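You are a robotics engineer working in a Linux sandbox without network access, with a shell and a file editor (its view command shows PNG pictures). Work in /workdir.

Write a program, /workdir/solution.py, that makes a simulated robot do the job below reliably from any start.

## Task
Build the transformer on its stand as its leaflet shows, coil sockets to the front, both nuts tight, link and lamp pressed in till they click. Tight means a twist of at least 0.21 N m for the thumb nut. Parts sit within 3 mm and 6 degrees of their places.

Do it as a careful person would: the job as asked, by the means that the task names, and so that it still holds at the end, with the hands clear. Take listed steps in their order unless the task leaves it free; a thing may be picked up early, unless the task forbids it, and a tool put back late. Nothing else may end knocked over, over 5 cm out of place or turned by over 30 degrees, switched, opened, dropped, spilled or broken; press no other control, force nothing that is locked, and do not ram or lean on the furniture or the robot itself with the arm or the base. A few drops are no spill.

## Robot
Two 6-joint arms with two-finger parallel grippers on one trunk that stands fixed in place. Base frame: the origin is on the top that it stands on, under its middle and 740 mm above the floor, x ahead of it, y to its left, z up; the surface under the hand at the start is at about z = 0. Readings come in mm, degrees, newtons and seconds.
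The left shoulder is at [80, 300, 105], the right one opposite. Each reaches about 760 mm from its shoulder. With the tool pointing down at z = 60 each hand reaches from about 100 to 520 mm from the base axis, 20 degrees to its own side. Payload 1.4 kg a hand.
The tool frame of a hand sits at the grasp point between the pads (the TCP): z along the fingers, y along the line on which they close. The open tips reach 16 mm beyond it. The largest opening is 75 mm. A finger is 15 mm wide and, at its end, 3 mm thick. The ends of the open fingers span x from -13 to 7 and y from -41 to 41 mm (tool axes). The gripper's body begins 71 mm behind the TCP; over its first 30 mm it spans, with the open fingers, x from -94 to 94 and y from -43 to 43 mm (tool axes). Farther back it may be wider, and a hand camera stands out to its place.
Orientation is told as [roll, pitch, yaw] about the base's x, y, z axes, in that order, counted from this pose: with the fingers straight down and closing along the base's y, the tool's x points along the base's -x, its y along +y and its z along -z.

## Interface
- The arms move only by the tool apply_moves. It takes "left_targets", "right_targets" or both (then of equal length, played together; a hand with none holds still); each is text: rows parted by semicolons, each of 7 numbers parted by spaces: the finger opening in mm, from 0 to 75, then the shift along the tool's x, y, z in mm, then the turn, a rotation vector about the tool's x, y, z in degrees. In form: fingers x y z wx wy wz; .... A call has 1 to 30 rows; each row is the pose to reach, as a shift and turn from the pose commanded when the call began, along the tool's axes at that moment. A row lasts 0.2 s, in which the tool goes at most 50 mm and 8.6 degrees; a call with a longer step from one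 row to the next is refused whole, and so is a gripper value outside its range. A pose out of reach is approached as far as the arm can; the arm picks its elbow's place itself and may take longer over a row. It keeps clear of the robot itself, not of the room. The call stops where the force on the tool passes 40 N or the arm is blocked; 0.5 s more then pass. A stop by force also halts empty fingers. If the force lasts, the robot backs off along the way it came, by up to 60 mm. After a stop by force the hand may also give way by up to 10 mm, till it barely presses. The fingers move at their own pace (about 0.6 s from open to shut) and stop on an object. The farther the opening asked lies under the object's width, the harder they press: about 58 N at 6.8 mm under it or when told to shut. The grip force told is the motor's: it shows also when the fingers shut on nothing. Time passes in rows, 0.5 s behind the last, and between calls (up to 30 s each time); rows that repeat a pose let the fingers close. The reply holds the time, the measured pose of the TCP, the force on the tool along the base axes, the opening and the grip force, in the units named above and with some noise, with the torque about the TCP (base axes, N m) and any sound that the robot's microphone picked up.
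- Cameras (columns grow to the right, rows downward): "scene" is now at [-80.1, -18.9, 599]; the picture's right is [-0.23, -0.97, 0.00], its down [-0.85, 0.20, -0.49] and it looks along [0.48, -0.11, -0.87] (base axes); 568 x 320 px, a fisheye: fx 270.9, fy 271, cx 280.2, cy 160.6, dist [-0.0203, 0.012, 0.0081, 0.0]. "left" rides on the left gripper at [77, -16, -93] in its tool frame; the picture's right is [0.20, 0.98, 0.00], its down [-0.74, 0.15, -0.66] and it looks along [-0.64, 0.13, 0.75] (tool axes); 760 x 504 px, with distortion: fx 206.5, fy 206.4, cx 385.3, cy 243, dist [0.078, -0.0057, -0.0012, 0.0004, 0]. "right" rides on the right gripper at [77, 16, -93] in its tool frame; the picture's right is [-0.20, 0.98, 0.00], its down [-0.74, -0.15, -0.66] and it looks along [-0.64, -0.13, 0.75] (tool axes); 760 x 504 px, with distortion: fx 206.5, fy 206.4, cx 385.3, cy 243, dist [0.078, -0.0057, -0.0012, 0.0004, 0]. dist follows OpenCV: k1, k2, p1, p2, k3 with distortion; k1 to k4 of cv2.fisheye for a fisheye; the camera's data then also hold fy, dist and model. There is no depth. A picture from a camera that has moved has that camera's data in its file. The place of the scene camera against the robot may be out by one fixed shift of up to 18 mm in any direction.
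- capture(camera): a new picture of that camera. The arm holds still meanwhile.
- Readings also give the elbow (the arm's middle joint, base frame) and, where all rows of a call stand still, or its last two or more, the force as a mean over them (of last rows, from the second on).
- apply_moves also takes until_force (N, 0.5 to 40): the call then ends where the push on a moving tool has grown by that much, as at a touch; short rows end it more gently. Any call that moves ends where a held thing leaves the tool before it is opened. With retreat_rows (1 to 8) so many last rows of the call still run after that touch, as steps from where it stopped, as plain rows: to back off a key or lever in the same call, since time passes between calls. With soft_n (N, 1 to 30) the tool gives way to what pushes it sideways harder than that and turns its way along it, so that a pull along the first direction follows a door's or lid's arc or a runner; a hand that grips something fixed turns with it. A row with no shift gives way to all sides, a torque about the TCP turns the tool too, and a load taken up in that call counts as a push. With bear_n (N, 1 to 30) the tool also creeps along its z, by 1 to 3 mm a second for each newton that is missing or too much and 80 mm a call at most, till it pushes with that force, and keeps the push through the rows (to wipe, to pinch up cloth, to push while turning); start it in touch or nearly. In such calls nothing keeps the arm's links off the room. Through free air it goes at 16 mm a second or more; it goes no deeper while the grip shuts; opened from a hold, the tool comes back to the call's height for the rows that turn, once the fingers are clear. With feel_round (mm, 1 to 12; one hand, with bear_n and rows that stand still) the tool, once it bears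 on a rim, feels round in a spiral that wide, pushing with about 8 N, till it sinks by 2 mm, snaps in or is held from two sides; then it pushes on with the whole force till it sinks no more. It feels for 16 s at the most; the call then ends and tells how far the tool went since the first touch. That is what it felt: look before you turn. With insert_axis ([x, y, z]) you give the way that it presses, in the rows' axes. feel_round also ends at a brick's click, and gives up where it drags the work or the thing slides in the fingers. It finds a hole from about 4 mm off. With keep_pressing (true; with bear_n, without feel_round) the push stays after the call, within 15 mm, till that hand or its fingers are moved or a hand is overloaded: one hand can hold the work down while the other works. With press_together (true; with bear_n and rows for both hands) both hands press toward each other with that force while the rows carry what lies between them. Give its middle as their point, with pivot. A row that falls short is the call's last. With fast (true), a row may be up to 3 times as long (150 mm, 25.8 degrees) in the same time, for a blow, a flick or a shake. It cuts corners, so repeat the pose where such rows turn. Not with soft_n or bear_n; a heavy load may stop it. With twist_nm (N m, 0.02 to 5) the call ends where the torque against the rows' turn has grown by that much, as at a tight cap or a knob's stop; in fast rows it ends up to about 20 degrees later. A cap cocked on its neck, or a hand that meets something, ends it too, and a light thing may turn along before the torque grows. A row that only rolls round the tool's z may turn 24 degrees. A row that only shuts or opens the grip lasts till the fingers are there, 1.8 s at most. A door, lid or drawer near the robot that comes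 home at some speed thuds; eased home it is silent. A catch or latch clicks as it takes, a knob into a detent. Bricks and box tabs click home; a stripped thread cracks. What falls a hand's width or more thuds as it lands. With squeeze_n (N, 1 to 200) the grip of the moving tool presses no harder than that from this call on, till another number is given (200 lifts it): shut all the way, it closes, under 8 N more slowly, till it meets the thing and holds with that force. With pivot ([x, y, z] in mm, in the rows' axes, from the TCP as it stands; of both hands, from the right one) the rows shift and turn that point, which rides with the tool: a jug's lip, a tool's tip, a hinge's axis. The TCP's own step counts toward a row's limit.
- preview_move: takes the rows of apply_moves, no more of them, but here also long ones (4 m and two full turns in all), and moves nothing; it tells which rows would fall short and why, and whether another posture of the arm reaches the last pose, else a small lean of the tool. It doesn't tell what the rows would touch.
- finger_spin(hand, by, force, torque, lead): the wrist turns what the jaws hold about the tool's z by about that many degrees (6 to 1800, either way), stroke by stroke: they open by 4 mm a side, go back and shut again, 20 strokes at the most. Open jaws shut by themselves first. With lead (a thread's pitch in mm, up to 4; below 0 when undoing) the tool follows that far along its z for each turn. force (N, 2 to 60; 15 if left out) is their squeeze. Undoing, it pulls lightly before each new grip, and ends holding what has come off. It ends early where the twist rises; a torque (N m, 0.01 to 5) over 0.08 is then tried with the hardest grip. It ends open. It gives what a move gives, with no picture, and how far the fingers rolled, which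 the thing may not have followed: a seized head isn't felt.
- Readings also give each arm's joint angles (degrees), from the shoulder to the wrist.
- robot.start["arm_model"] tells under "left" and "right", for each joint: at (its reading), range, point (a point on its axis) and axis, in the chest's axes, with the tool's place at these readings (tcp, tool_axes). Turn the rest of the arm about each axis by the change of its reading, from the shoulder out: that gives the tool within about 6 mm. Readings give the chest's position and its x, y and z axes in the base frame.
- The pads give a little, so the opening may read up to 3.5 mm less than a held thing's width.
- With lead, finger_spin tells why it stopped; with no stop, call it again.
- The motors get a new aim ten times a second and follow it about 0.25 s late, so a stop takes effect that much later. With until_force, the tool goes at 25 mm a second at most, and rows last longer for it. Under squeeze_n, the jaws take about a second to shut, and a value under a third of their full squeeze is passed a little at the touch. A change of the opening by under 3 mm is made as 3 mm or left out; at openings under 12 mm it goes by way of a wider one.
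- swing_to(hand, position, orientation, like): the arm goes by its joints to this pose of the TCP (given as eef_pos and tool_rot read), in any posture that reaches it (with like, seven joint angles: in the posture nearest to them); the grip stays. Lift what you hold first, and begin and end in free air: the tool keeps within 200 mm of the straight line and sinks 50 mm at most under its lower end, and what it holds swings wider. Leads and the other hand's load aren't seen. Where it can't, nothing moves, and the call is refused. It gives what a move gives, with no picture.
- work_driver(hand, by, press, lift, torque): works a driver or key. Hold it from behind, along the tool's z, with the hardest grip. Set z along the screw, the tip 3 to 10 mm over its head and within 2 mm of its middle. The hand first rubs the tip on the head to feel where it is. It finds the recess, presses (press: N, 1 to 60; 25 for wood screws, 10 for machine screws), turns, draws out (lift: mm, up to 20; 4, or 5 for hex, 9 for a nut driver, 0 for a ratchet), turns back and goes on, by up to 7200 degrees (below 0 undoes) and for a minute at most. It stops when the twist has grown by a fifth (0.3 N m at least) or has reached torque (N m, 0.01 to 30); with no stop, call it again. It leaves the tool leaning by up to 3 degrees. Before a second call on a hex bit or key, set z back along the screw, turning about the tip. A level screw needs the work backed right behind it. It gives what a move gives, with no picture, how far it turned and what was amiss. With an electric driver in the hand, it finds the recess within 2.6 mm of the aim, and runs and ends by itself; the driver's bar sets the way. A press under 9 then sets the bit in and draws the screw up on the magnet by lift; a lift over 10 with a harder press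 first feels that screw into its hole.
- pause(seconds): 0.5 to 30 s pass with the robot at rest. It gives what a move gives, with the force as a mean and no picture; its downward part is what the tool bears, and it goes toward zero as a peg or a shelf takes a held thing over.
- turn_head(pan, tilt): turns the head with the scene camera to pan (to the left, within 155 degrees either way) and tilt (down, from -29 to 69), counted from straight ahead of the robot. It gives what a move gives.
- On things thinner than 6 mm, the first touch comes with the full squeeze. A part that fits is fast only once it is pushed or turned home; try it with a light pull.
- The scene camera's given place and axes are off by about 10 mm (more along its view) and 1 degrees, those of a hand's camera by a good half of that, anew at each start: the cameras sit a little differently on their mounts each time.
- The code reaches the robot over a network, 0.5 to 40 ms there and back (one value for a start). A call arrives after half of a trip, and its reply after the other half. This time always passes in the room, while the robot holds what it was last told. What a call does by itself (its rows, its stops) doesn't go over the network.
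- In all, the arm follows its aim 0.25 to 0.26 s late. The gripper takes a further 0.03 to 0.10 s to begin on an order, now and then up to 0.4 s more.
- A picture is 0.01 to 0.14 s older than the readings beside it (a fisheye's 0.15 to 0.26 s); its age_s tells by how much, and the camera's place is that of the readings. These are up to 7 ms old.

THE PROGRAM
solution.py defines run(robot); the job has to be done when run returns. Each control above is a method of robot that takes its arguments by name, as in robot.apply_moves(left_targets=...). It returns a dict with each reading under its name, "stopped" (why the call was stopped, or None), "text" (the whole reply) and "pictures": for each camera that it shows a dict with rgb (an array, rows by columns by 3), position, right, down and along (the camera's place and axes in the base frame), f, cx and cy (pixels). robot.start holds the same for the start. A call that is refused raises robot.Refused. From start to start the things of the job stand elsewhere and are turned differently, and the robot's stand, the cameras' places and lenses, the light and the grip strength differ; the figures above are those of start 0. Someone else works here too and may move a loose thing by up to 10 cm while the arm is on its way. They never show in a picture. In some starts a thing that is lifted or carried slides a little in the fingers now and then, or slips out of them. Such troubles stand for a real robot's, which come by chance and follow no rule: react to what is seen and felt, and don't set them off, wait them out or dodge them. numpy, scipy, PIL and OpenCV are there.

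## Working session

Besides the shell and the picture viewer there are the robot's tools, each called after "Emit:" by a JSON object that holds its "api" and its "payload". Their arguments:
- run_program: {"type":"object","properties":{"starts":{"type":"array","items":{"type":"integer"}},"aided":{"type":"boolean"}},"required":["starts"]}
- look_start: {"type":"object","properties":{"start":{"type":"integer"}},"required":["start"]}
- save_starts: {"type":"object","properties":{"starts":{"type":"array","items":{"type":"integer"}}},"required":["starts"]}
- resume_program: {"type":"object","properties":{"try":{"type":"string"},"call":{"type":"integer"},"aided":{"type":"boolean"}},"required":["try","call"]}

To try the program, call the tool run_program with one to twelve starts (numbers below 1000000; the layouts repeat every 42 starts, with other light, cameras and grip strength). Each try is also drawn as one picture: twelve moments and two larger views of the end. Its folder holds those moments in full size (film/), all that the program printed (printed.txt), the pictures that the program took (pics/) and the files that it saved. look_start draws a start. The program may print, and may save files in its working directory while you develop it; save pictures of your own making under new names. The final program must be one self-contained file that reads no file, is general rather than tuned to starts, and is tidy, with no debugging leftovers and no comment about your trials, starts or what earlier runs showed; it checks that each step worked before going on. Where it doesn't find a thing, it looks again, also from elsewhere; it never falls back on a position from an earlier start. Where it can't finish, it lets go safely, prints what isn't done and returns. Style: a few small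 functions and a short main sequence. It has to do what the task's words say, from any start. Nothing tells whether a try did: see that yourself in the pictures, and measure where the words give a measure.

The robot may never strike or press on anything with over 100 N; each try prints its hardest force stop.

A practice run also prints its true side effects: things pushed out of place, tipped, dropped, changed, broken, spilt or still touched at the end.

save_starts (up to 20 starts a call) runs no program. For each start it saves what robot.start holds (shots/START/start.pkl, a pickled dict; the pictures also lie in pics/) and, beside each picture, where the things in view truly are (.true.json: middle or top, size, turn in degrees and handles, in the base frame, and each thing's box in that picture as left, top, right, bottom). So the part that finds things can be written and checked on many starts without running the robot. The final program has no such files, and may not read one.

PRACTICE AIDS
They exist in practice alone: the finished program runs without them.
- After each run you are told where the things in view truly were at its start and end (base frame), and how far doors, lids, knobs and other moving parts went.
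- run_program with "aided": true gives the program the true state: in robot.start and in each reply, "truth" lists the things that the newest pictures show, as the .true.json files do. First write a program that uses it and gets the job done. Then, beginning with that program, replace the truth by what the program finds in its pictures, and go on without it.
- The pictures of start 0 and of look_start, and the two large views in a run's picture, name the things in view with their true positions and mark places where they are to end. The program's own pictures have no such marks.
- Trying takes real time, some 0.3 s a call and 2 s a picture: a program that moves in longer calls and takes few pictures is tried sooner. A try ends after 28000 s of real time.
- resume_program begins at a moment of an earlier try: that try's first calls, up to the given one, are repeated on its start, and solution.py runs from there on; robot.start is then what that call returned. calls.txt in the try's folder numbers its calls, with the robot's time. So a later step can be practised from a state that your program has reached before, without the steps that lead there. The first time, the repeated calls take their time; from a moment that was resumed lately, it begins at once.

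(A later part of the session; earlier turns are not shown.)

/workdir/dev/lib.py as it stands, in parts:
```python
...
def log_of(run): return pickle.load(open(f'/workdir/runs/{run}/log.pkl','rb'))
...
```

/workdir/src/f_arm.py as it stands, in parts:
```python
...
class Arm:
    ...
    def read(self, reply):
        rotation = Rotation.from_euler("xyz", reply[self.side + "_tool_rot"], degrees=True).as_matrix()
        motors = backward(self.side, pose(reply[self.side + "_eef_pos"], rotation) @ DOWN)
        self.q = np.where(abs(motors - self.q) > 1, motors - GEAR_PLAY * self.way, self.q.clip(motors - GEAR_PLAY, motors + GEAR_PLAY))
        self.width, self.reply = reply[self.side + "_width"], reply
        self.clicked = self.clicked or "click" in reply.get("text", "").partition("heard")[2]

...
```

```bash
cd /workdir; awk '/ck clamp/{f=1} f' runs/018_start5/notes.txt | cut -c1-130 | grep -v "^settle" | awk 'NR<40 || /gap|mishap|^!|ck |look/' | head -120
```

```text
track clamp bar 0.98 216 0.49 [-0.71 -0.53  1.67 -0.05  0.05 -0.51]
look 50 right 0.41 428 fix [ 0.08  0.46 -0.29]
track clamp bar 0.76 168 0.44 [ 0.04  0.01  0.14 -0.03  0.02 -0.09]
width 23.6
grip 0.64 [-0.04  0.02  0.56 -0.18 -0.05 -0.09]
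look 51 right 0.44 515 fix [-0.06  0.07 -1.33]
suits 23.31947531789386
grip 0.71 [-0.09 -0.01  0.08 -0.04  0.02  0.  ]
look 52 right 0.68 194 fix [-0.44  0.34 -0.23]
miss [-1.72  2.1   9.26 -1.91  2.1   9.57]
grip 0.73 [ 0.24  0.06 -0.35  0.05 -0.21  0.01]
look 53 right 0.73 194 fix [-0.52  0.72 -0.42]
miss [ 1.63 -0.1   0.26  1.57 -0.1  -0.02]
lower 31.2 0 [-0.18  0.11 31.2 ]
lower 25.2 0 [-0.42 -0.29 24.08]
lower 19.2 0 [-0.24 -0.34 19.81]
lower 13.3 0 [-0.3  -0.15 13.88]
lower 7.4 0 [-0.24 -0.16  7.69]
lower 1.4 0 [0.26 0.05 2.  ]
lower -2.0 0 [ 0.14 -0.06 -0.9 ]
inserted clamp bar 0
look 54 right 0.71 263 fix [-0.34  0.46 -0.33]
track clamp bar 0.78 169 0.54 [ 0.25  0.08  0.12 -0.03  0.    0.13]
seated clamp bar [ 0.41 -0.23 -0.88 -0.05  0.13  0.  ]
ck clamp 245
plan left nut 18.0 right 0 [-1.    0.    0.    0.    0.5  -0.87 -0.   -6.25 18.33] 0.0 True
look 55 right 0.45 152 fix [ 0.06  0.1  -0.28]
track left nut 0.71 48 0.79 [ 0.21 -0.9  -0.16  0.03 -0.01 -0.06]
look 56 right 0.36 130 fix [ 0.07  0.1  -0.28]
track left nut 0.65 43 0.78 [-0.39 -2.07 -0.48 -0.33 -0.06 -0.02]
width 29.0
grip 0.57 [-0.98  0.17 -0.59 -0.09  0.17 -0.01]
look 57 right 0.40 155 fix [ 0.06  0.1  -0.28]
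suits 12.287286794702698
grip 0.64 [-0.07  0.1   0.   -0.01  0.09 -0.03]
look 58 right 0.67 252 fix [-0.34  0.06 -0.41]
miss [-0.2   0.54  7.71 -0.2   0.54  7.71]
grip 0.65 [-0.01  0.05 -0.02  0.06  0.11 -0.05]
look 59 right 0.66 258 fix [-0.5  -0.01 -0.39]
look 60 right 0.62 237 fix [0.25 0.07 0.14]
gap 0.62 7.84
look 61 right 0.62 274 fix [-0.27  0.18 -0.22]
gap 0.68 8.05
look 62 right 0.59 252 fix [-0.62  0.04 -0.09]
gap 0.66 4.61
look 63 right 0.61 260 fix [-0.04 -0.01  0.26]
gap 0.66 1.16
look 64 right 0.60 252 fix [-0.21  0.01 -0.08]
gap 0.54 0.57
look 65 right 0.61 264 fix [ 0.06 -0.05  0.11]
gap 0.67 0.31
ck left 407
look 66 right 0.63 242 fix [-0.24  0.11  0.22]
track right nut 0.69 45 0.85 [ 0.52  0.41  0.4   0.   -0.03 -0.04]
look 67 right 0.68 175 fix [-0.19 -0.19  0.02]
track right nut 0.63 42 0.8 [ 0.22 -0.18 -0.   -0.02  0.03  0.01]
look 68 right 0.63 250 fix [-0.18 -0.08  0.72]
look 69 right 0.65 590 fix [-0.74 -0.07 -0.27]
look 70 right 0.64 573 fix [-0.6  -0.48  0.1 ]
look 71 right 0.62 535 fix [-0.25 -0.72 -0.06]
gap 0.7 7.35
look 72 right 0.63 586 fix [-0.45 -0.41  0.2 ]
gap 0.69 7.64
look 73 right 0.62 574 fix [-0.13 -0.54  0.56]
gap 0.59 4.55
look 74 right 0.66 607 fix [ 0.05 -0.69  0.6 ]
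gap 0.66 1.52
! ['stopped in row 11 (right hand): the held thing left the tool; the commanded pose is now the measured one']
mishap the right arm was stopped: stopped in row 11 (right hand): the held thing left the tool; the commanded pose is now the meas
ck mishap562 562
look 75 right 0.65 597 fix [ 1.17 -1.28  0.42]
look 76 right 0.65 600 fix [ 0.05 -0.19  0.43]
gap 0.58 0.84
look 77 right 0.64 603 fix [ 0.45 -0.28  0.46]
gap 0.69 0.54
look 78 right 0.66 617 fix [ 0.28 -0.22  0.21]
gap 0.58 0.69
look 79 right 0.65 600 fix [ 0.46 -0.37  0.18]
gap 0.54 0.56
! ['stopped in row 8 (right hand): the held thing left the tool; the commanded pose is now the measured one']
mishap the right arm was stopped: stopped in row 8 (right hand): the held thing left the tool; the commanded pose is now the measu
ck mishap611 611
look 80 right 0.66 597 fix [ 1.02 -1.04  0.47]
look 81 right 0.66 607 fix [-0.08 -0.12  0.47]
gap 0.56 0.94
look 82 right 0.65 600 fix [ 0.23 -0.26  0.45]
gap 0.63 0.52
look 83 right 0.65 608 fix [ 0.45 -0.41  0.42]
gap 0.64 0.64
look 84 right 0.65 601 fix [ 0.99 -0.2   0.44]
gap 0.54 0.74
look 85 right 0.64 593 fix [ 0.32 -0.05  0.21]
gap 0.59 0.63
look 86 right 0.64 588 fix [0.27 0.03 0.28]
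gap 0.6 0.55
look 87 right 0.65 605 fix [0.23 0.08 0.37]
gap 0.57 0.6
! ['stopped in row 9 (right hand): the held thing left the tool; the commanded pose is now the measured one']
mishap the right arm was stopped: stopped in row 9 (right hand): the held thing left the tool; the commanded pose is now the measu
ck mishap703 703
look 88 right 0.64 581 fix [ 0.6  -0.75  0.27]
look 89 right 0.65 602 fix [-0.07  0.17  0.26]
gap 0.61 0.83
look 90 right 0.65 609 fix [ 0.23 -0.14  0.33]
gap 0.65 0.5
look 91 right 0.65 606 fix [ 0.6  -0.    0.36]
gap 0.58 0.71
look 92 right 0.63 585 fix [0.41 0.06 0.26]
gap 0.62 0.59
look 93 right 0.66 604 fix [-0.37 -0.51 -0.37]
gap 0.61 0.44
! ['stopped in row 10 (right hand): the held thing left the tool; the commanded pose is now the measured one']
mishap the right arm was stopped: stopped in row 10 (right hand): the held thing left the tool; the commanded pose is now the meas
ck mishap766 766
look 94 right 0.67 614 fix [ 0.71 -0.68  0.39]
look 95 right 0.66 610 fix [0.   0.48 0.67]
gap 0.65 0.87
mishap row 1 steps farther than a row can; nothing moved
ck mishap778 778
look 96 right 0.65 591 fix [ 0.06 -0.2   0.37]
```

```bash
cd /workdir; awk '/ck survey/{f=1} f' runs/018_start40/notes.txt | cut -c1-150 | head -90
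```

```text
ck survey 41
plan clamp bar 87.0 left 0 [ 1.    0.   -0.   -0.   -0.71 -0.71  0.   42.02 18.02] 0.0 True
plan clamp bar 108.0 left 0 [ 1.    0.   -0.   -0.   -0.71 -0.71  0.   42.02 18.02] 0.0 False
plan link 26.0 right 0 [  0.     1.    -0.     0.71  -0.    -0.71 -10.25   0.    36.25] 0.0 True
plan lamp 26.0 left 0 [  0.    -1.     0.     0.79   0.    -0.61 -11.5    0.    31.33] 0.0 True
plan core 25.0 left 0 [ -0.    -1.     0.     0.71  -0.    -0.71  -0.   -35.    60.  ] 0.0 True
look 17 left 0.82 103 fix [-0.26  0.05  0.07]
track core 0.73 66 0.22 [ 0.21 -0.2  -0.8  -0.02 -0.04  0.04]
settle 0 [0.79 0.16 0.39]
look 18 left 0.71 87 fix [-0.34  0.    0.1 ]
track core 0.7 108 0.25 [ 0.13 -0.1  -0.15 -0.03 -0.01 -0.11]
settle 0 [-0.78  0.07  0.95]
settle 0 [-0.1  -0.51 -1.17]
width 19.8
grip 0.76 [ 0.   -0.12 -0.33  0.06  0.28  0.26]
look 19 left 0.67 81 fix [ 0.36  0.99 -0.82]
suits 11.267775472770355
grip 0.61 [ 0.18  0.06  0.11  0.14 -0.13 -0.11]
look 20 left 0.71 337 fix [ 0.88 -0.61 -1.49]
miss [-1.44 -3.07 -2.44 -1.26 -3.07 -2.2 ]
settle 2 [ 0.01 -0.26  0.12  0.12 -0.26  0.11]
grip 0.61 [ 0.11  0.02 -0.01  0.04 -0.05 -0.04]
look 21 left 0.64 282 fix [ 0.53 -0.71 -2.24]
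miss [-0.34 -0.3  -0.55 -0.24 -0.3  -0.48]
settle 7 [-0.2   0.35  0.26 -0.24  0.35  0.27]
lower 8.8 0 [-0.13  0.34  8.76]
lower 2.8 0 [ 0.19 -0.95  9.06]
lower 6.1 1 [ 1.44 -2.67  8.32]
lower 1.8 1 [ 1.12 -2.52  8.03]
lower 5.0 2 [ 1.73 -1.09 10.05]
lower 7.1 3 [ 2.79 -3.47 17.38]
lower 14.4 4 [ 2.75 -2.39 20.72]
lower 17.7 5 [ 4.95 -2.88 25.42]
grip 0.57 [ 0.03  0.    0.05  0.05 -0.12 -0.01]
look 22 left 0.70 307 fix [ 1.01 -0.53 -2.12]
miss [ 1.9   0.98 -1.73  1.87  0.98 -1.46]
settle 0 [-0.75  1.02  0.69 -0.72  1.02  1.08]
grip 0.6 [-0.02 -0.01  0.06  0.05  0.07 -0.01]
look 23 left 0.68 292 fix [ 1.06 -0.39 -2.05]
miss [-0.53  1.12  0.7  -0.51  1.12  1.03]
mishap something is in the left hand's way
ck mishap86 86
suits 11.637832725060392
grip 0.57 [-0.02  0.02 -0.03 -0.01 -0.08  0.01]
look 24 left 0.70 310 fix [ 0.95 -0.41 -1.2 ]
miss [ 0.87 -0.4   7.14  1.12 -0.4   7.32]
mishap something is in the left hand's way
ck mishap92 92
suits 11.63458784988019
grip 0.63 [ 0.   -0.01  0.02 -0.06  0.13 -0.01]
look 25 left 0.70 308 fix [ 0.89 -0.31 -1.62]
miss [-0.13 -0.13  5.39  0.15 -0.13  5.81]
mishap something is in the left hand's way
ck mishap99 99
suits 11.56526726881426
grip 0.59 [ 0.04  0.    0.03  0.02 -0.16  0.02]
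look 26 left 0.68 301 fix [ 0.75 -0.71 -2.  ]
miss [ 0.17 -0.6   3.63  0.29 -0.6   4.17]
settle 2 [-0.8   0.13 -1.64 -0.67  0.13 -1.6 ]
grip 0.58 [-0.05 -0.02  0.1  -0.03 -0.02 -0.02]
look 27 left 0.66 286 fix [ 1.14 -0.44 -2.35]
miss [-0.43  0.4  -2.09 -0.26  0.4  -2.07]
settle 9 [-0.33  1.17 -5.13 -0.59  1.17 -4.87]
lower 3.4 0 [-0.22  0.92  3.35]
lower -2.0 0 [-0.06  0.09 -1.55]
inserted core 0
look 28 left 0.68 307 fix [ 0.52 -0.31  0.1 ]
track core 0.51 59 0.73 [ 0.23  0.57 -0.09 -0.02 -0.14 -0.22]
seated core [-0.49  0.99 -3.26  0.28  0.15 -0.22]
mishap the core does not sit right
ck mishap121 121
```

```bash
cd /workdir; cat > dev/y1.py <<'E'
exec(open('/workdir/dev/lib.py').read())
L=log_of(sys.argv[1]); a,b=int(sys.argv[2]),int(sys.argv[3]); n=0
for l in L:
    if l[0]=='look': n+=1
    if a<=n-1<=b:
        if l[0]=='move': print(' mv cmd-q',(l[3]-l[4]).round(2),'want-q',(l[2]-l[4]).round(2),'sag',l[5].round(2),l[6].astype(int),'z',l[7][2,3].round(1),l[9][l[1]+'_contact_force'])
        elif l[0]=='look': print('look',n-1,l[5].round(0))
        else: print(' '.join(str(x) for x in l)[:100])
E
export OMP_NUM_THREADS=1 OPENBLAS_NUM_THREADS=1; python dev/y1.py 018_start40 19 27 | cut -c1-200
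```

```text
look 19 [-63.  42.  73.  69.  45. -90.]
suits 11.267775472770355
 mv cmd-q [-0.33 -1.04 -2.18 -4.98  0.73 -0.7 ] want-q [ 0.    0.15 -0.58 -0.18 -0.04 -0.15] sag [ 0.01 -0.04 -0.02  0.01 -0.   -0.01] [-1  1 -1  1 -1  1] z 332.8 [-1.1, 3.2, -8.7]
 mv cmd-q [ 0.53 -2.24 -1.09  0.09 -5.3   1.07] want-q [ 0.19 -0.8  -0.43  0.96 -0.45  0.  ] sag [ 0. -0. -0.  0. -0. -0.] [ 1  1  1 -1 -1  1] z 80.3 [-1.2, 4.8, -5.6]
grip 0.61 [ 0.18  0.06  0.11  0.14 -0.13 -0.11]
look 20 [-76.  61.  39.  66. -44. 107.]
miss [-1.44 -3.07 -2.44 -1.26 -3.07 -2.2 ]
 mv cmd-q [ 0.46 -3.46 -0.58 -0.45 -5.35  0.72] want-q [-0.03 -0.58  0.44 -0.34 -0.14 -0.35] sag [ 0.15 -0.64 -0.34  0.77 -0.36  0.  ] [ 1 -1  1 -1 -1  1] z 78.8 [-1.8, 2.9, -7.3]
 mv cmd-q [ 0.1  -3.65  0.04 -1.4  -5.4   0.59] want-q [-0.03 -0.31  0.7  -1.01 -0.08  0.35] sag [ 0.13 -1.11  0.01  0.5  -0.47 -0.28] [ 0 -1  1 -1 -1 -1] z 82.3 [-0.6, 2.3, -7.5]
 mv cmd-q [ 0.08 -3.56 -0.08 -1.16 -5.51  0.92] want-q [-0.03  0.03  0.02  0.03 -0.13 -0.15] sag [ 0.11 -1.35  0.57 -0.31 -0.53 -0.01] [ 0 -1  1 -1 -1  1] z 82.7 [0.3, -4.4, -6.1]
settle 2 [ 0.01 -0.26  0.12  0.12 -0.26  0.11]
grip 0.61 [ 0.11  0.02 -0.01  0.04 -0.05 -0.04]
look 21 [-76.  60.  42.  64. -44. 107.]
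miss [-0.34 -0.3  -0.55 -0.24 -0.3  -0.48]
 mv cmd-q [ 0.08 -3.32 -0.4  -1.24 -5.52  0.65] want-q [-0.    0.24 -0.31 -0.06 -0.03  0.24] sag [ 0.08 -1.33  0.58 -0.28 -0.64 -0.12] [ 0 -1  1 -1 -1 -1] z 82.9 [1.5, -3.0, -6.7]
 mv cmd-q [ 0.08 -2.39 -1.26 -0.52 -5.32  0.92] want-q [-0.    0.18 -0.27  0.71 -0.09 -0.22] sag [ 0.08 -1.14  0.34 -0.33 -0.66  0.07] [ 0  1 -1 -1  0  1] z 83.2 [0.2, -0.7, -5.4]
 mv cmd-q [ 0.08 -2.05 -1.34 -0.47 -5.32  0.54] want-q [-0.    0.37 -0.13 -0.3   0.27  0.12] sag [ 0.08 -0.99  0.12  0.24 -0.73 -0.11] [ 0  1 -1  1 -1 -1] z 85.6 [1.0, -4.7, -4.9]
 mv cmd-q [ 0.07 -1.86 -1.18 -0.9  -4.64  0.9 ] want-q [-0.    0.27  0.13  0.01  0.16 -0.16] sag [ 0.08 -0.69  0.02 -0.01 -0.52 -0.01] [ 0  1 -1 -1  1  1] z 86.1 [-0.6, -6.3, -4.3]
 mv cmd-q [ 0.07 -1.82 -1.11 -0.33 -4.5   0.53] want-q [-0.    0.09 -0.56  0.31  0.18  0.14] sag [ 0.07 -0.47  0.13  0.   -0.38 -0.14] [ 0  1  1  0  1 -1] z 81.0 [-0.8, 3.0, -5.1]
 mv cmd-q [ 0.07 -1.78 -1.44 -0.8  -4.53  0.97] want-q [-0.    0.06  0.21 -0.66 -0.   -0.07] sag [ 0.07 -0.41 -0.32  0.25 -0.24 -0.03] [ 0  1 -1  1  1  1] z 83.5 [-1.1, 14.8, -7.6]
 mv cmd-q [ 0.07 -1.55 -1.68 -0.29 -4.82  0.44] want-q [-0.    0.25 -0.86  0.88 -0.01 -0.01] sag [ 0.07 -0.36 -0.15 -0.27 -0.24 -0.09] [ 0  1  1 -1  0 -1] z 81.0 [0.3, -5.0, -3.3]
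 mv cmd-q [ 0.06 -1.54 -2.18 -0.09 -4.87  0.77] want-q [-0.    0.06 -0.01 -0.12 -0.05  0.07] sag [ 0.07 -0.16 -0.84  0.43 -0.25 -0.09] [ 0  1 -1  1  0  0] z 82.7 [-2.0, 6.8, -6.8]
settle 7 [-0.2   0.35  0.26 -0.24  0.35  0.27]
lower 8.8 0 [-0.13  0.34  8.76]
 mv cmd-q [ 0.06 -1.83 -0.39 -1.36 -5.19  0.96] want-q [-0.01  0.12  1.13 -0.8  -0.05 -0.07] sag [ 0.07 -0.11 -0.85  0.33 -0.29 -0.04] [ 0  0  1 -1 -1  1] z 83.0 [-0.6, 1.2, -4.2]
lower 2.8 0 [ 0.19 -0.95  9.06]
 mv cmd-q [ 0.42 -2.1  -1.71  0.07 -4.49  0.62] want-q [ 0.01  0.26 -0.19  0.65  0.09 -0.41] sag [ 0.07 -0.11 -0.85  0.33 -0.29 -0.04] [ 1 -1  1 -1  1  1] z 82.3 [0.9, -11.2, -4.4]
lower 6.1 1 [ 1.44 -2.67  8.32]
 mv cmd-q [-0.32 -2.69  0.35 -1.31 -4.85  0.54] want-q [-0.05 -0.34  1.88 -0.75  0.01  0.05] sag [ 0.07 -0.11 -0.85  0.33 -0.29 -0.04] [-1 -1  1 -1  0 -1] z 82.0 [0.9, -5.4, -4.1]
lower 1.8 1 [ 1.12 -2.52  8.03]
 mv cmd-q [ 0.39 -1.43 -2.29 -0.23 -4.54  0.9 ] want-q [-0.01  0.92 -0.77  0.35  0.04 -0.13] sag [ 0.07 -0.11 -0.85  0.33 -0.29 -0.04] [ 1 -1  1 -1  1  1] z 84.0 [-2.8, 14.9, -8.2]
lower 5.0 2 [ 1.73 -1.09 10.05]
 mv cmd-q [ 0.45 -2.5   0.81 -2.16 -4.3   1.48] want-q [ 0.04 -0.14  2.33 -1.58  0.28  0.45] sag [ 0.07 -0.11 -0.85  0.33 -0.29 -0.04] [ 1 -1  1 -1  1  1] z 91.4 [0.2, -3.1, -4.7]
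lower 7.1 3 [ 2.79 -3.47 17.38]
 mv cmd-q [ 0.48 -1.17 -2.72  0.04 -4.23  0.98] want-q [ 0.07  1.2  -1.2   0.63  0.34 -0.05] sag [ 0.07 -0.11 -0.85  0.33 -0.29 -0.04] [ 1 -1  1 -1  1  1] z 94.7 [-1.3, 6.1, -7.0]
lower 14.4 4 [ 2.75 -2.39 20.72]
 mv cmd-q [ 0.27 -1.53 -1.55 -0.76 -4.55  0.99] want-q [-0.13  0.84 -0.03 -0.16  0.03 -0.04] sag [ 0.07 -0.11 -0.85  0.33 -0.29 -0.04] [ 1 -1  1 -1  1  1] z 99.4 [0.4, -6.9, -4.1]
lower 17.7 5 [ 4.95 -2.88 25.42]
 mv cmd-q [-0.36 -2.04 -3.2   0.98 -4.85  0.1 ] want-q [-0.09  0.31 -1.68  1.54  0.3  -0.39] sag [ 0.07 -0.11 -0.85  0.33 -0.29 -0.04] [-1 -1  1 -1 -1 -1] z 80.6 [0.8, -0.6, -6.4]
grip 0.57 [ 0.03  0.    0.05  0.05 -0.12 -0.01]
look 22 [-76.  59.  43.  63. -45. 108.]
miss [ 1.9   0.98 -1.73  1.87  0.98 -1.46]
 mv cmd-q [-0.3  -2.23 -3.04  0.37 -4.36  0.21] want-q [ 0.04 -0.13  0.49 -0.78 -0.01  0.03] sag [-0.    0.14 -2.19  1.57 -0.05 -0.35] [-1 -1 -1  1  1 -1] z 83.1 [-0.3, 4.5, -8.3]
settle 0 [-0.75  1.02  0.69 -0.72  1.02  1.08]
grip 0.6 [-0.02 -0.01  0.06  0.05  0.07 -0.01]
look 23 [-76.  59.  42.  64. -44. 107.]
miss [-0.53  1.12  0.7  -0.51  1.12  1.03]
 mv cmd-q [ 0.42 -1.76 -2.74  0.43 -4.32  0.59] want-q [ 0.05  0.04 -0.27  0.39  0.03  0.12] sag [ 0.03  0.04 -1.8   0.95 -0.06 -0.33] [ 1  0  1 -1  1  0] z 81.9 [1.0, -1.0, -6.1]
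 mv cmd-q [ 0.44 -1.57 -2.64 -0.19 -4.63  0.87] want-q [ 0.02  0.2   0.71 -1.04 -0.02  0.03] sag [ 0.07  0.07 -2.01  1.26 -0.04 -0.24] [ 1  0 -1  1  0  1] z 87.1 [-1.3, 3.7, -6.7]
 mv cmd-q [ 0.12 -1.12 -1.56 -0.62 -4.64  0.8 ] want-q [ 0.02  0.09  0.56 -0.14 -0.02  0.21] sag [ 0.09  0.22 -1.45  0.43 -0.06 -0.21] [ 0  1  1 -1  0  0] z 86.2 [-1.9, 8.6, -5.7]
 mv cmd-q [ 0.14 -1.05 -1.49 -0.63 -4.62  1.04] want-q [ 0.02  0.08  0.19 -0.04  0.01  0.02] sag [ 0.11  0.3  -1.    0.32 -0.07 -0.05] [ 0  1  1 -1  0  1] z 84.3 [-0.4, 5.8, -6.4]
 mv cmd-q [ 0.16 -1.09 -1.61 -0.12 -4.59  0.82] want-q [ 0.02 -0.02 -0.09  0.25  0.03  0.05] sag [ 0.13  0.37 -0.85  0.29 -0.06 -0.03] [0 1 1 0 0 0] z 82.2 [-0.1, -1.1, -4.1]
 mv cmd-q [ 0.18 -1.5  -1.23 -0.94 -4.54  1.06] want-q [ 0.02 -0.02  1.02 -1.02  0.06 -0.02] sag [ 0.15  0.35 -0.92  0.49 -0.03  0.01] [ 0  0 -1  1  0  1] z 87.0 [-0.9, 8.5, -6.5]
 mv cmd-q [ 0.2  -1.79 -0.54 -0.98 -4.46  0.9 ] want-q [ 0.02 -0.29  0.24  0.26 -0.18  0.1 ] sag [ 0.17  0.34 -0.1  -0.33  0.02 -0.01] [ 0  0  1 -1  1  0] z 80.9 [-1.3, 1.6, -4.0]
 mv cmd-q [ 0.21 -2.23 -1.83  0.64 -4.81  0.79] want-q [ 0.02 -0.1  -1.25  1.17  0.17 -0.35] sag [ 0.19  0.1   0.09 -0.12 -0.13  0.07] [ 0 -1  1  1 -1  1] z 76.5 [1.4, -14.8, -5.8]
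mishap something is in the left hand's way
 mv cmd-q [ 0.02 -0.62 -3.73  1.04 -4.66  0.71] want-q [ 0.02  0.81 -2.4   1.43 -0.08 -0.09] sag [0. 0. 0. 0. 0. 0.] [ 0  1 -1  1  0  0] z 102.4 [-2.8, 13.3, -8.6]
suits 11.637832725060392
 mv cmd-q [ 0.32 -1.04 -1.97 -0.12 -4.45  0.28] want-q [-0.03 -0.03 -0.03  0.04 -0.12 -0.2 ] sag [ 0.01  0.42 -1.26  0.75 -0.04 -0.04] [ 1  1  1 -1  1 -1] z 88.8 [-1.1, 0.0, -4.5]
grip 0.57 [-0.02  0.02 -0.03 -0.01 -0.08  0.01]
look 24 [-76.  60.  40.  65. -44. 108.]
miss [ 0.87 -0.4   7.14  1.12 -0.4   7.32]
 mv cmd-q [-0.41 -2.28  0.94 -2.4  -5.2   0.56] want-q [-0.06 -0.45  2.9  -2.29 -0.21  0.23] sag [-0.01  0.4  -1.29  0.79 -0.13 -0.21] [-1 -1  1 -1 -1 -1] z 91.2 [-0.5, 2.4, -5.2]
 mv cmd-q [-0.24 -2.81  1.26 -2.38 -5.22  1.16] want-q [ 0.16 -0.62  0.9  -0.43 -0.06  0.11] sag [-0.06  0.04  1.03 -1.04 -0.3  -0.02] [-1 -1  1 -1 -1  1] z 81.0 [2.2, -7.8, -3.0]
 mv cmd-q [ 0.43 -2.52 -1.19 -0.21 -5.1   0.93] want-q [ 0.02  0.16 -2.27  2.08  0.11 -0.21] sag [ 0.07 -0.45  1.76 -1.39 -0.35  0.07] [ 1 -1  1 -1 -1  1] z 74.1 [0.9, -6.4, -5.3]
mishap something is in the left hand's way
 mv cmd-q [ 0.04 -1.27 -1.64 -0.86 -4.67  1.05] want-q [ 0.04  0.16 -0.31 -0.46 -0.08  0.25] sag [0. 0. 0. 0. 0. 0.] [ 0  1 -1  1  0  0] z 103.4 [-1.0, 11.4, -8.0]
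suits 11.63458784988019
 mv cmd-q [ 0.5  -1.98 -0.82 -1.31 -4.26  1.13] want-q [ 0.14 -0.23  0.02 -0.15  0.08 -0.08] sag [ 0.02  0.09 -0.16 -0.24 -0.04  0.13] [ 1  0  1 -1  1  1] z 88.3 [0.5, -4.1, -4.5]
grip 0.63 [ 0.   -0.01  0.02 -0.06  0.13 -0.01]
look 25 [-76.  60.  40.  66. -44. 108.]
miss [-0.13 -0.13  5.39  0.15 -0.13  5.81]
 mv cmd-q [ 0.44 -2.39 -0.12 -1.37 -4.18  0.7 ] want-q [-0.03 -0.06  0.7  -0.12  0.09  0.1 ] sag [ 0.13 -0.1  -0.15 -0.37  0.02  0.07] [ 1 -1  1 -1  1 -1] z 85.8 [-0.5, -5.4, -5.0]
 mv cmd-q [ 0.07 -2.63 -0.46 -1.16 -4.21  1.03] want-q [-0.03 -0.25 -0.2   0.19 -0.   -0.2 ] sag [ 0.11 -0.15  0.41 -0.46  0.09  0.15] [ 0 -1  1 -1  1  1] z 79.3 [-0.4, -1.6, -7.0]
 mv cmd-q [ 0.05 -2.56 -1.47 -0.76 -4.55  0.55] want-q [-0.03  0.02 -0.39 -0.06 -0.07  0.03] sag [ 0.08 -0.35  0.25 -0.31  0.09 -0.  ] [ 0 -1 -1  1  0 -1] z 80.4 [-0.2, 3.5, -8.0]
 mv cmd-q [ 0.03 -2.05 -0.58 -1.26 -4.8   0.84] want-q [-0.03  0.12  0.81 -0.01  0.01  0.02] sag [ 0.06 -0.33 -0.06 -0.36  0.04  0.02] [ 0  0 -1 -1 -1  0] z 88.1 [1.4, -10.3, -3.6]
mishap something is in the left hand's way
 mv cmd-q [ 0.02 -0.8  -2.77  0.13 -4.63  0.8 ] want-q [ 0.02  0.64 -1.45  0.6  -0.07 -0.02] sag [0. 0. 0. 0. 0. 0.] [ 0  1 -1  1  0  0] z 116.8 [-1.9, 16.0, -8.8]
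suits 11.56526726881426
 mv cmd-q [ 0.37 -2.38 -1.16 -0.71 -4.99  0.98] want-q [ 0.02 -0.44  0.2  -0.09 -0.1  -0.08] sag [ 0.01  0.3  -0.69  0.29 -0.03 -0.01] [ 1 -1  1 -1 -1  1] z 86.5 [1.3, -4.0, -4.4]
grip 0.59 [ 0.04  0.    0.03  0.02 -0.16  0.02]
look 26 [-76.  60.  39.  66. -44. 107.]
miss [ 0.17 -0.6   3.63  0.29 -0.6   4.17]
 mv cmd-q [-0.29 -2.97 -0.7  -0.84 -5.13  0.52] want-q [ 0.02 -0.69  0.5  -0.15 -0.16  0.05] sag [ 0.03 -0.05 -0.53  0.22 -0.11 -0.07] [-1 -1  1 -1 -1 -1] z 78.2 [2.9, -12.9, -4.7]
 mv cmd-q [ 0.06 -3.39 -0.46 -0.93 -5.27  1.  ] want-q [ 0.02 -0.55  0.34 -0.12 -0.17 -0.05] sag [ 0.04 -0.6  -0.13  0.1  -0.24 -0.03] [ 0 -1  1 -1 -1  1] z 78.6 [3.1, -18.0, -4.6]
 mv cmd-q [ 0.08 -3.11 -1.1  -0.55 -5.46  0.39] want-q [ 0.02  0.17 -0.57  0.36 -0.22 -0.08] sag [ 0.06 -1.04  0.14  0.01 -0.38 -0.07] [ 0 -1  1 -1 -1 -1] z 80.9 [0.9, -5.5, -5.9]
settle 2 [-0.8   0.13 -1.64 -0.67  0.13 -1.6 ]
grip 0.58 [-0.05 -0.02  0.1  -0.03 -0.02 -0.02]
look 27 [-76.  59.  43.  63. -44. 107.]
miss [-0.43  0.4  -2.09 -0.26  0.4  -2.07]
 mv cmd-q [-0.25 -2.24 -0.73 -1.02 -5.5   0.47] want-q [ 0.01  0.1   0.91 -0.91 -0.08  0.06] sag [ 0.07 -0.91 -0.31  0.29 -0.56 -0.13] [-1  1 -1  1 -1 -1] z 87.4 [-1.0, 15.4, -7.6]
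 mv cmd-q [ 0.1  -1.99 -1.87  0.01 -5.57  0.71] want-q [ 0.01  0.27 -1.62  1.35 -0.09 -0.29] sag [ 0.08 -0.82  0.42 -0.44 -0.62 -0.08] [ 0  1  1 -1 -1  1] z 77.6 [-0.6, 7.0, -7.4]
 mv cmd-q [ 0.11 -1.85 -1.87 -0.44 -5.48  0.4 ] want-q [ 0.01  0.19  0.34 -0.69  0.07  0.17] sag [ 0.09 -0.6  -0.87  0.64 -0.69 -0.31] [ 0  1 -1  1 -1 -1] z 85.7 [-0.7, 12.6, -9.2]
 mv cmd-q [ 0.12 -1.61 -1.48 -0.4  -5.    0.74] want-q [ 0.01  0.28 -0.2   0.41 -0.06 -0.17] sag [ 0.11 -0.46 -0.6   0.09 -0.63 -0.17] [ 0  1  1 -1  1  1] z 84.4 [0.5, -11.8, -4.2]
 mv cmd-q [ 0.13 -1.41 -1.99 -0.09 -5.54  0.4 ] want-q [ 0.01  0.26  0.11 -0.12  0.    0.17] sag [ 0.12 -0.23 -0.76  0.42 -0.68 -0.31] [ 0  1 -1  1 -1 -1] z 85.5 [-2.0, 6.9, -7.1]
 mv cmd-q [ 0.14 -1.34 -0.94 -0.92 -5.25  0.96] want-q [ 0.01  0.13  0.41 -0.35  0.01  0.06] sag [ 0.13 -0.03 -0.68  0.33 -0.68 -0.17] [ 0  1  1 -1  0  1] z 85.7 [-1.0, 5.2, -6.1]
 mv cmd-q [ 0.16 -1.42 -0.2  -1.3  -5.26  1.13] want-q [ 0.01 -0.06  0.82 -0.44 -0.01  0.18] sag [ 0.14  0.07 -0.35  0.05 -0.67 -0.12] [ 0  1  1 -1  0  1] z 86.0 [-0.7, 0.1, -4.1]
 mv cmd-q [ 0.17 -2.18  0.29 -1.77 -5.23  1.26] want-q [ 0.01  0.03  0.65 -0.57  0.03  0.17] sag [ 0.15  0.03  0.31 -0.31 -0.68  0.02] [ 0 -1  1 -1  0  1] z 85.9 [0.7, -4.6, -3.8]
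 mv cmd-q [ 0.18 -1.78  0.62 -1.72 -5.19  0.92] want-q [ 0.01  0.01  0.46 -0.07  0.05 -0.31] sag [ 0.16  0.05  0.83 -0.76 -0.66  0.15] [ 0  0  1 -1  0  1] z 85.2 [0.4, -1.9, -3.1]
 mv cmd-q [ 0.19 -2.08  0.01 -1.41 -4.88  0.8 ] want-q [ 0.01 -0.3  -0.52  0.3   0.04  0.36] sag [ 0.18  0.05  1.2  -0.81 -0.62 -0.09] [ 0  0  1 -1  1 -1] z 77.5 [-2.3, 15.1, -6.5]
settle 9 [-0.33  1.17 -5.13 -0.59  1.17 -4.87]
lower 3.4 0 [-0.22  0.92  3.35]
 mv cmd-q [ 0.2  -2.46  0.28 -1.72 -4.84  1.09] want-q [ 0.01 -0.03  0.17 -0.25  0.05 -0.18] sag [ 0.19 -0.19  0.79 -0.57 -0.58  0.19] [ 0 -1  1 -1  1  1] z 72.6 [2.4, -14.3, -3.4]
lower -2.0 0 [-0.06  0.09 -1.55]
inserted core 0
 mv cmd-q [ 0.   -0.33  0.42 -0.39 -0.25  0.25] want-q [ 0.   -0.33  0.42 -0.39 -0.25  0.25] sag [ 0.19 -0.19  0.79 -0.57 -0.58  0.19] [0 0 0 0 0 0] z 70.8 [-0.1, -1.9, 0.7]
 mv cmd-q [ 0.21  0.44 -0.21  0.49 -0.27 -0.19] want-q [ 0.02  0.23 -0.67  0.81  0.03 -0.11] sag [ 0.19 -0.19  0.79 -0.57 -0.58  0.19] [ 0  1 -1  1  1 -1] z 98.2 [-2.6, 12.2, -2.9]
```

```bash
cd /workdir; for s in 9 11; do awk '/ck right/{f=1} /ck tight/{f=0} f' runs/018_start$s/notes.txt | awk '/^stroke/{printf "%s:%s ", int($2), $3; next} /^tight/{print ""; print}' ; done
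```

```text
80:0.13 80:0.08 80:0.12 80:0.14 80:0.08 80:0.08 80:0.04 80:0.1 80:0.11 80:0.08 80:0.03 80:0.08 80:0.07 80:0.09 80:0.12 80:0.07 80:0.05 80:0.08 80:0.07 80:0.05 80:0.04 80:0.11 80:0.11 80:0.11 4:0.05 8:0.01 12:-0.01 16:0.0 20:-0.05 24:0.02 28:-0.01 32:0.03 36:-0.01 40:0.04 44:0.01 48:-0.01 52:-0.01 56:0.01 60:0.01 64:0.04 68:0.05 72:0.0 76:0.01 80:-0.01 4:0.03 8:0.0 12:0.03 16:-0.01 20:0.01 24:0.07 28:-0.03 32:-0.01 36:0.01 40:0.0 44:0.01 48:0.03 52:0.05 56:0.03 60:0.0 64:0.07 68:-0.01 72:0.1 76:0.15 
tight right nut 0.12 156
4:0.02 8:0.03 12:0.03 16:0.06 20:0.07 24:0.03 28:0.02 32:0.06 36:0.06 40:0.11 44:0.15 
tight left nut 0.12 44
4:-0.02 8:-0.15 12:0.06 16:0.33 20:0.35 24:0.43 
tight right nut 0.35 24
4:0.12 8:0.22 12:0.29 16:0.25 20:0.25 24:0.15 28:-0.04 32:-0.13 36:0.21 40:0.37 
tight left nut 0.35 40
4:0.25 8:0.17 12:0.04 16:-0.17 20:0.15 24:0.4 
tight right nut 0.35 24
80:0.04 80:0.12 80:0.07 80:0.07 80:0.07 80:0.11 80:0.1 80:0.07 80:0.08 80:0.1 80:0.07 80:0.01 80:0.09 80:0.11 80:0.06 80:0.04 80:0.1 80:0.11 80:0.08 80:0.09 80:0.06 80:0.01 80:0.04 80:0.03 80:0.11 80:0.11 80:0.15 80:0.38 4:0.29 
tight right nut 0.12 4
4:0.05 8:0.14 
tight left nut 0.12 8
4:0.34 8:0.56 
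tight right nut 0.35 8
4:0.2 8:0.14 12:0.16 16:0.22 20:0.19 24:0.28 28:0.18 32:0.24 36:0.39 
tight left nut 0.35 36
4:0.5 
tight right nut 0.35 4
```

```bash
cd /workdir; cat > dev/y2.py <<'E'
exec(open('/workdir/dev/lib.py').read())
L=log_of(sys.argv[1]); on=False; prev=None
for l in L:
    if l[0]=='move': prev=l
    if l[0]=='stroke' and l[1]<80: on=True
    if on and l[0]=='stroke' and (abs(l[2])>.07): print(int(l[1]),l[2],'err',l[3].round(1),'w',l[4],'cmd-q',(prev[3]-prev[4]).round(1),prev[9][prev[1]+'_contact_force'],prev[9][prev[1]+'_ft_torque'])
    if l[0]=='tight': print(l, prev[4].round())
E
python dev/y2.py 018_start9 | cut -c1-200; python dev/y2.py 018_start11 | cut -c1-200
```

```text
72 0.1 err [-0.2 -0.9 -1.  -0.3 -0.   0.9] w 28.8 cmd-q [-0.4  0.5 -1.   0.5  0.7  0.5] [-3.9, -4.2, 0.1] [0.22, -0.05, 0.18]
76 0.15 err [-0.5 -0.7 -0.9 -0.3 -0.1  1.1] w 28.8 cmd-q [-0.5  0.4 -0.9  0.5  0.6  0.7] [-4.6, -4.9, -0.2] [0.44, -0.14, 0.23]
('tight', 'right nut', 0.12, 156) [ 29.   3.  91.  70.  -9. -28.]
40 0.11 err [-0.2 -0.3  0.4 -0.2 -0.2  0.9] w 28.8 cmd-q [-0.3 -0.4  0.3 -0.4  0.5  0.6] [2.3, -0.4, 1.4] [0.11, -0.06, 0.2]
44 0.15 err [-0.2 -0.4  0.5 -0.3 -0.1  1. ] w 28.8 cmd-q [-0.3 -0.  -0.3 -0.   0.6  0.6] [1.2, -1.7, -1.3] [0.12, 0.1, 0.24]
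('tight', 'left nut', 0.12, 44) [ 43.  15.  81.  59. -23. -40.]
8 -0.15 err [-0.2 -0.3 -0.1 -0.1 -0.4 -0.7] w 27.0 cmd-q [-0.5  0.  -0.2 -0.1 -0.1 -1. ] [1.7, -0.6, -0.1] [0.07, 0.1, -0.07]
16 0.33 err [-0.1 -0.9 -0.  -0.4 -0.5  2.2] w 26.6 cmd-q [-0.6 -0.2  0.1 -0.6  0.3  1.9] [3.2, -0.6, 2.0] [0.12, 0.1, 0.41]
20 0.35 err [-0.1 -0.9 -0.1 -0.3 -0.6  2.8] w 26.6 cmd-q [-0.5 -0.  -0.1 -0.4  0.5  2.5] [0.7, -1.8, -0.1] [0.11, 0.15, 0.43]
24 0.43 err [ 0.  -0.9  0.  -0.2 -0.6  3.2] w 26.6 cmd-q [-0.5 -0.  -0.1 -0.4  0.7  2.9] [1.9, -1.0, 0.7] [0.05, 0.11, 0.51]
('tight', 'right nut', 0.35, 24) [ 29.   3.  92.  69.  -9. -27.]
4 0.12 err [-0.4  0.9 -0.5 -0.   0.1  1.3] w 28.8 cmd-q [-0.3 -0.4  0.7 -0.7  1.   1. ] [5.1, 2.5, 2.3] [-0.08, 0.14, 0.21]
8 0.22 err [-0.2  1.  -0.5  0.3 -0.3  1.3] w 28.8 cmd-q [-0.4  0.   0.   0.1  0.8  0.9] [5.0, 3.3, 3.4] [-0.03, 0.13, 0.31]
12 0.29 err [-0.2  1.2 -0.6  0.1 -0.4  2.2] w 28.8 cmd-q [-0.3 -0.3  0.4 -0.3  1.2  1.8] [4.2, 2.7, 2.5] [-0.07, 0.13, 0.38]
16 0.25 err [ 0.2  1.8 -0.8  0.4 -0.5  2.2] w 28.8 cmd-q [-0.3 -0.1  0.   0.3  1.2  1.9] [4.0, 2.2, 2.0] [-0.03, -0.03, 0.34]
20 0.25 err [-0.3  2.8 -0.9  0.5 -0.5  1.6] w 28.8 cmd-q [-0.5 -0.1  0.   0.5  0.8  1.1] [1.7, -0.4, 0.2] [-0.05, 0.09, 0.34]
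24 0.15 err [-0.3  3.4 -0.5  0.2 -0.3  1.3] w 28.4 cmd-q [-0.5 -0.5  0.7  0.1  0.8  0.8] [2.7, -0.5, 0.6] [-0.01, 0.21, 0.24]
32 -0.13 err [-0.2  5.8 -0.2  0.8 -0.1 -0.1] w 27.4 cmd-q [-0.5 -0.5  0.5  0.9  0.3 -0.6] [5.0, 6.2, 3.6] [-0.03, -0.04, -0.04]
36 0.21 err [-0.3  6.  -0.5  0.8 -0.6  1.6] w 27.0 cmd-q [-0.5 -0.5  0.4  1.   0.7  1.2] [2.9, -0.3, 0.0] [-0.03, 0.06, 0.3]
40 0.37 err [-0.2  6.1 -0.5  0.8 -0.5  2.5] w 26.6 cmd-q [-0.3 -0.6  0.5  1.   1.3  2.1] [4.1, 1.4, 0.5] [-0.11, 0.18, 0.46]
('tight', 'left nut', 0.35, 40) [ 43.  15.  81.  59. -22. -40.]
4 0.25 err [ 0.6 -0.4 -0.8 -0.1 -0.1  1.9] w 28.8 cmd-q [-1.1 -0.4 -0.4 -0.3  0.7  1.6] [1.8, 2.8, -0.6] [-0.12, -0.03, 0.33]
8 0.17 err [ 1.4  0.3 -0.5 -0.1 -0.1  1.3] w 28.4 cmd-q [-0.4 -0.5  0.2 -0.2  0.6  1. ] [3.9, 1.4, 1.9] [0.03, 0.17, 0.25]
16 -0.17 err [ 0.5  0.5 -0.4  0.1  0.2 -0.4] w 27.4 cmd-q [-0.4 -0.4  0.1 -0.1  0.5 -0.6] [4.7, 1.9, 2.2] [0.03, 0.09, -0.09]
20 0.15 err [ 0.5  0.  -0.5 -0.1  0.1  0.8] w 27.0 cmd-q [-0.5 -0.4  0.1 -0.2  0.6  0.5] [2.9, 1.2, 1.0] [-0.01, 0.08, 0.23]
24 0.4 err [ 0.7 -0.2 -0.6 -0.1 -0.1  3. ] w 26.6 cmd-q [-0.4 -0.4  0.  -0.2  1.1  2.7] [1.6, -0.1, -0.1] [-0.05, 0.04, 0.48]
('tight', 'right nut', 0.35, 24) [ 28.   3.  92.  69.  -9. -28.]
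4 0.29 err [-0.2 -0.4 -0.3 -0.3 -0.2  1.8] w 28.6 cmd-q [ 0.1 -0.5  0.5 -0.5  0.3  2. ] [2.7, -1.4, 2.0] [0.17, 0.14, 0.37]
('tight', 'right nut', 0.12, 4) [ 24.  -9. 104.  73.  -9. -33.]
8 0.14 err [-0.4 -0.5  0.2 -0.  -0.3  1.1] w 28.9 cmd-q [-0.  -0.4  0.3 -0.2  0.1  1.1] [6.8, 3.9, 3.7] [-0.04, 0.18, 0.22]
('tight', 'left nut', 0.12, 8) [ 48.  10.  84.  72.  -7. -24.]
4 0.34 err [ 0.9 -0.4 -0.1 -0.1 -0.5  2.8] w 28.1 cmd-q [-0.1 -0.  -0.  -0.   0.6  2.9] [2.3, -0.5, 2.3] [0.02, 0.11, 0.42]
8 0.56 err [ 0.8  0.2  0.1 -0.1 -0.5  3.2] w 28.1 cmd-q [ 0.1 -0.1  0.1 -0.1  0.7  3.2] [0.9, -1.5, 0.2] [0.13, 0.13, 0.64]
('tight', 'right nut', 0.35, 8) [ 24.  -9. 103.  73.  -9. -34.]
4 0.2 err [-0.4 -0.4  1.2  0.1 -0.   1.1] w 28.1 cmd-q [-0.2 -0.3  0.5 -0.8  0.5  1.3] [5.1, 4.7, 3.9] [-0.07, 0.09, 0.28]
8 0.14 err [-0.6 -0.4  1.1  0.1 -0.1  1.1] w 28.1 cmd-q [ 0.1 -0.1  0.3 -0.6  0.6  1.3] [3.5, 2.2, 2.6] [0.03, 0.19, 0.22]
12 0.16 err [-0.5 -0.4  0.9  0.  -0.2  0.9] w 28.1 cmd-q [ 0.  -0.2  0.3 -0.6  0.3  1. ] [2.8, 0.9, 3.2] [0.01, 0.09, 0.24]
16 0.22 err [-0.6 -0.3  1.2  0.2 -0.1  1.3] w 28.1 cmd-q [ 0.1 -0.   0.2 -0.5  0.6  1.5] [3.9, 2.5, 4.0] [0.05, 0.19, 0.3]
20 0.19 err [-0.4 -0.5  1.2  0.2 -0.2  1.5] w 28.1 cmd-q [ 0.1 -0.   0.2 -0.4  0.6  1.6] [3.3, 0.1, 2.5] [0.08, 0.09, 0.27]
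24 0.28 err [-0.2 -0.6  1.   0.1 -0.1  1.7] w 28.1 cmd-q [ 0.2  0.3  0.3 -0.5  0.7  1.9] [1.5, 0.9, 2.8] [-0.04, -0.06, 0.36]
28 0.18 err [-0.6 -0.4  0.7  0.1 -0.1  1.8] w 28.1 cmd-q [ 0.1  0.3 -0.1 -0.2  0.7  1.9] [-0.9, -3.9, -0.2] [0.07, 0.05, 0.26]
32 0.24 err [-0.2 -0.6  0.7  0.1 -0.1  1.9] w 28.1 cmd-q [ 0.1  0.3 -0.2  0.1  0.7  2. ] [1.5, -1.2, -0.1] [-0.07, 0.05, 0.32]
36 0.39 err [-0.5 -0.5  0.8  0.1 -0.1  2.3] w 28.1 cmd-q [ 0.1  0.7 -0.5  0.1  0.7  2.4] [1.5, -1.9, 1.9] [0.14, 0.03, 0.47]
('tight', 'left nut', 0.35, 36) [ 48.  11.  84.  71.  -7. -25.]
4 0.5 err [ 0.7  0.5  0.2  0.1 -0.6  3.2] w 27.8 cmd-q [-0.1 -0.3  0.3 -0.2  0.6  3.1] [3.7, -2.3, 2.1] [0.23, 0.25, 0.58]
('tight', 'right nut', 0.35, 4) [ 24.  -9. 104.  73.  -9. -34.]
```

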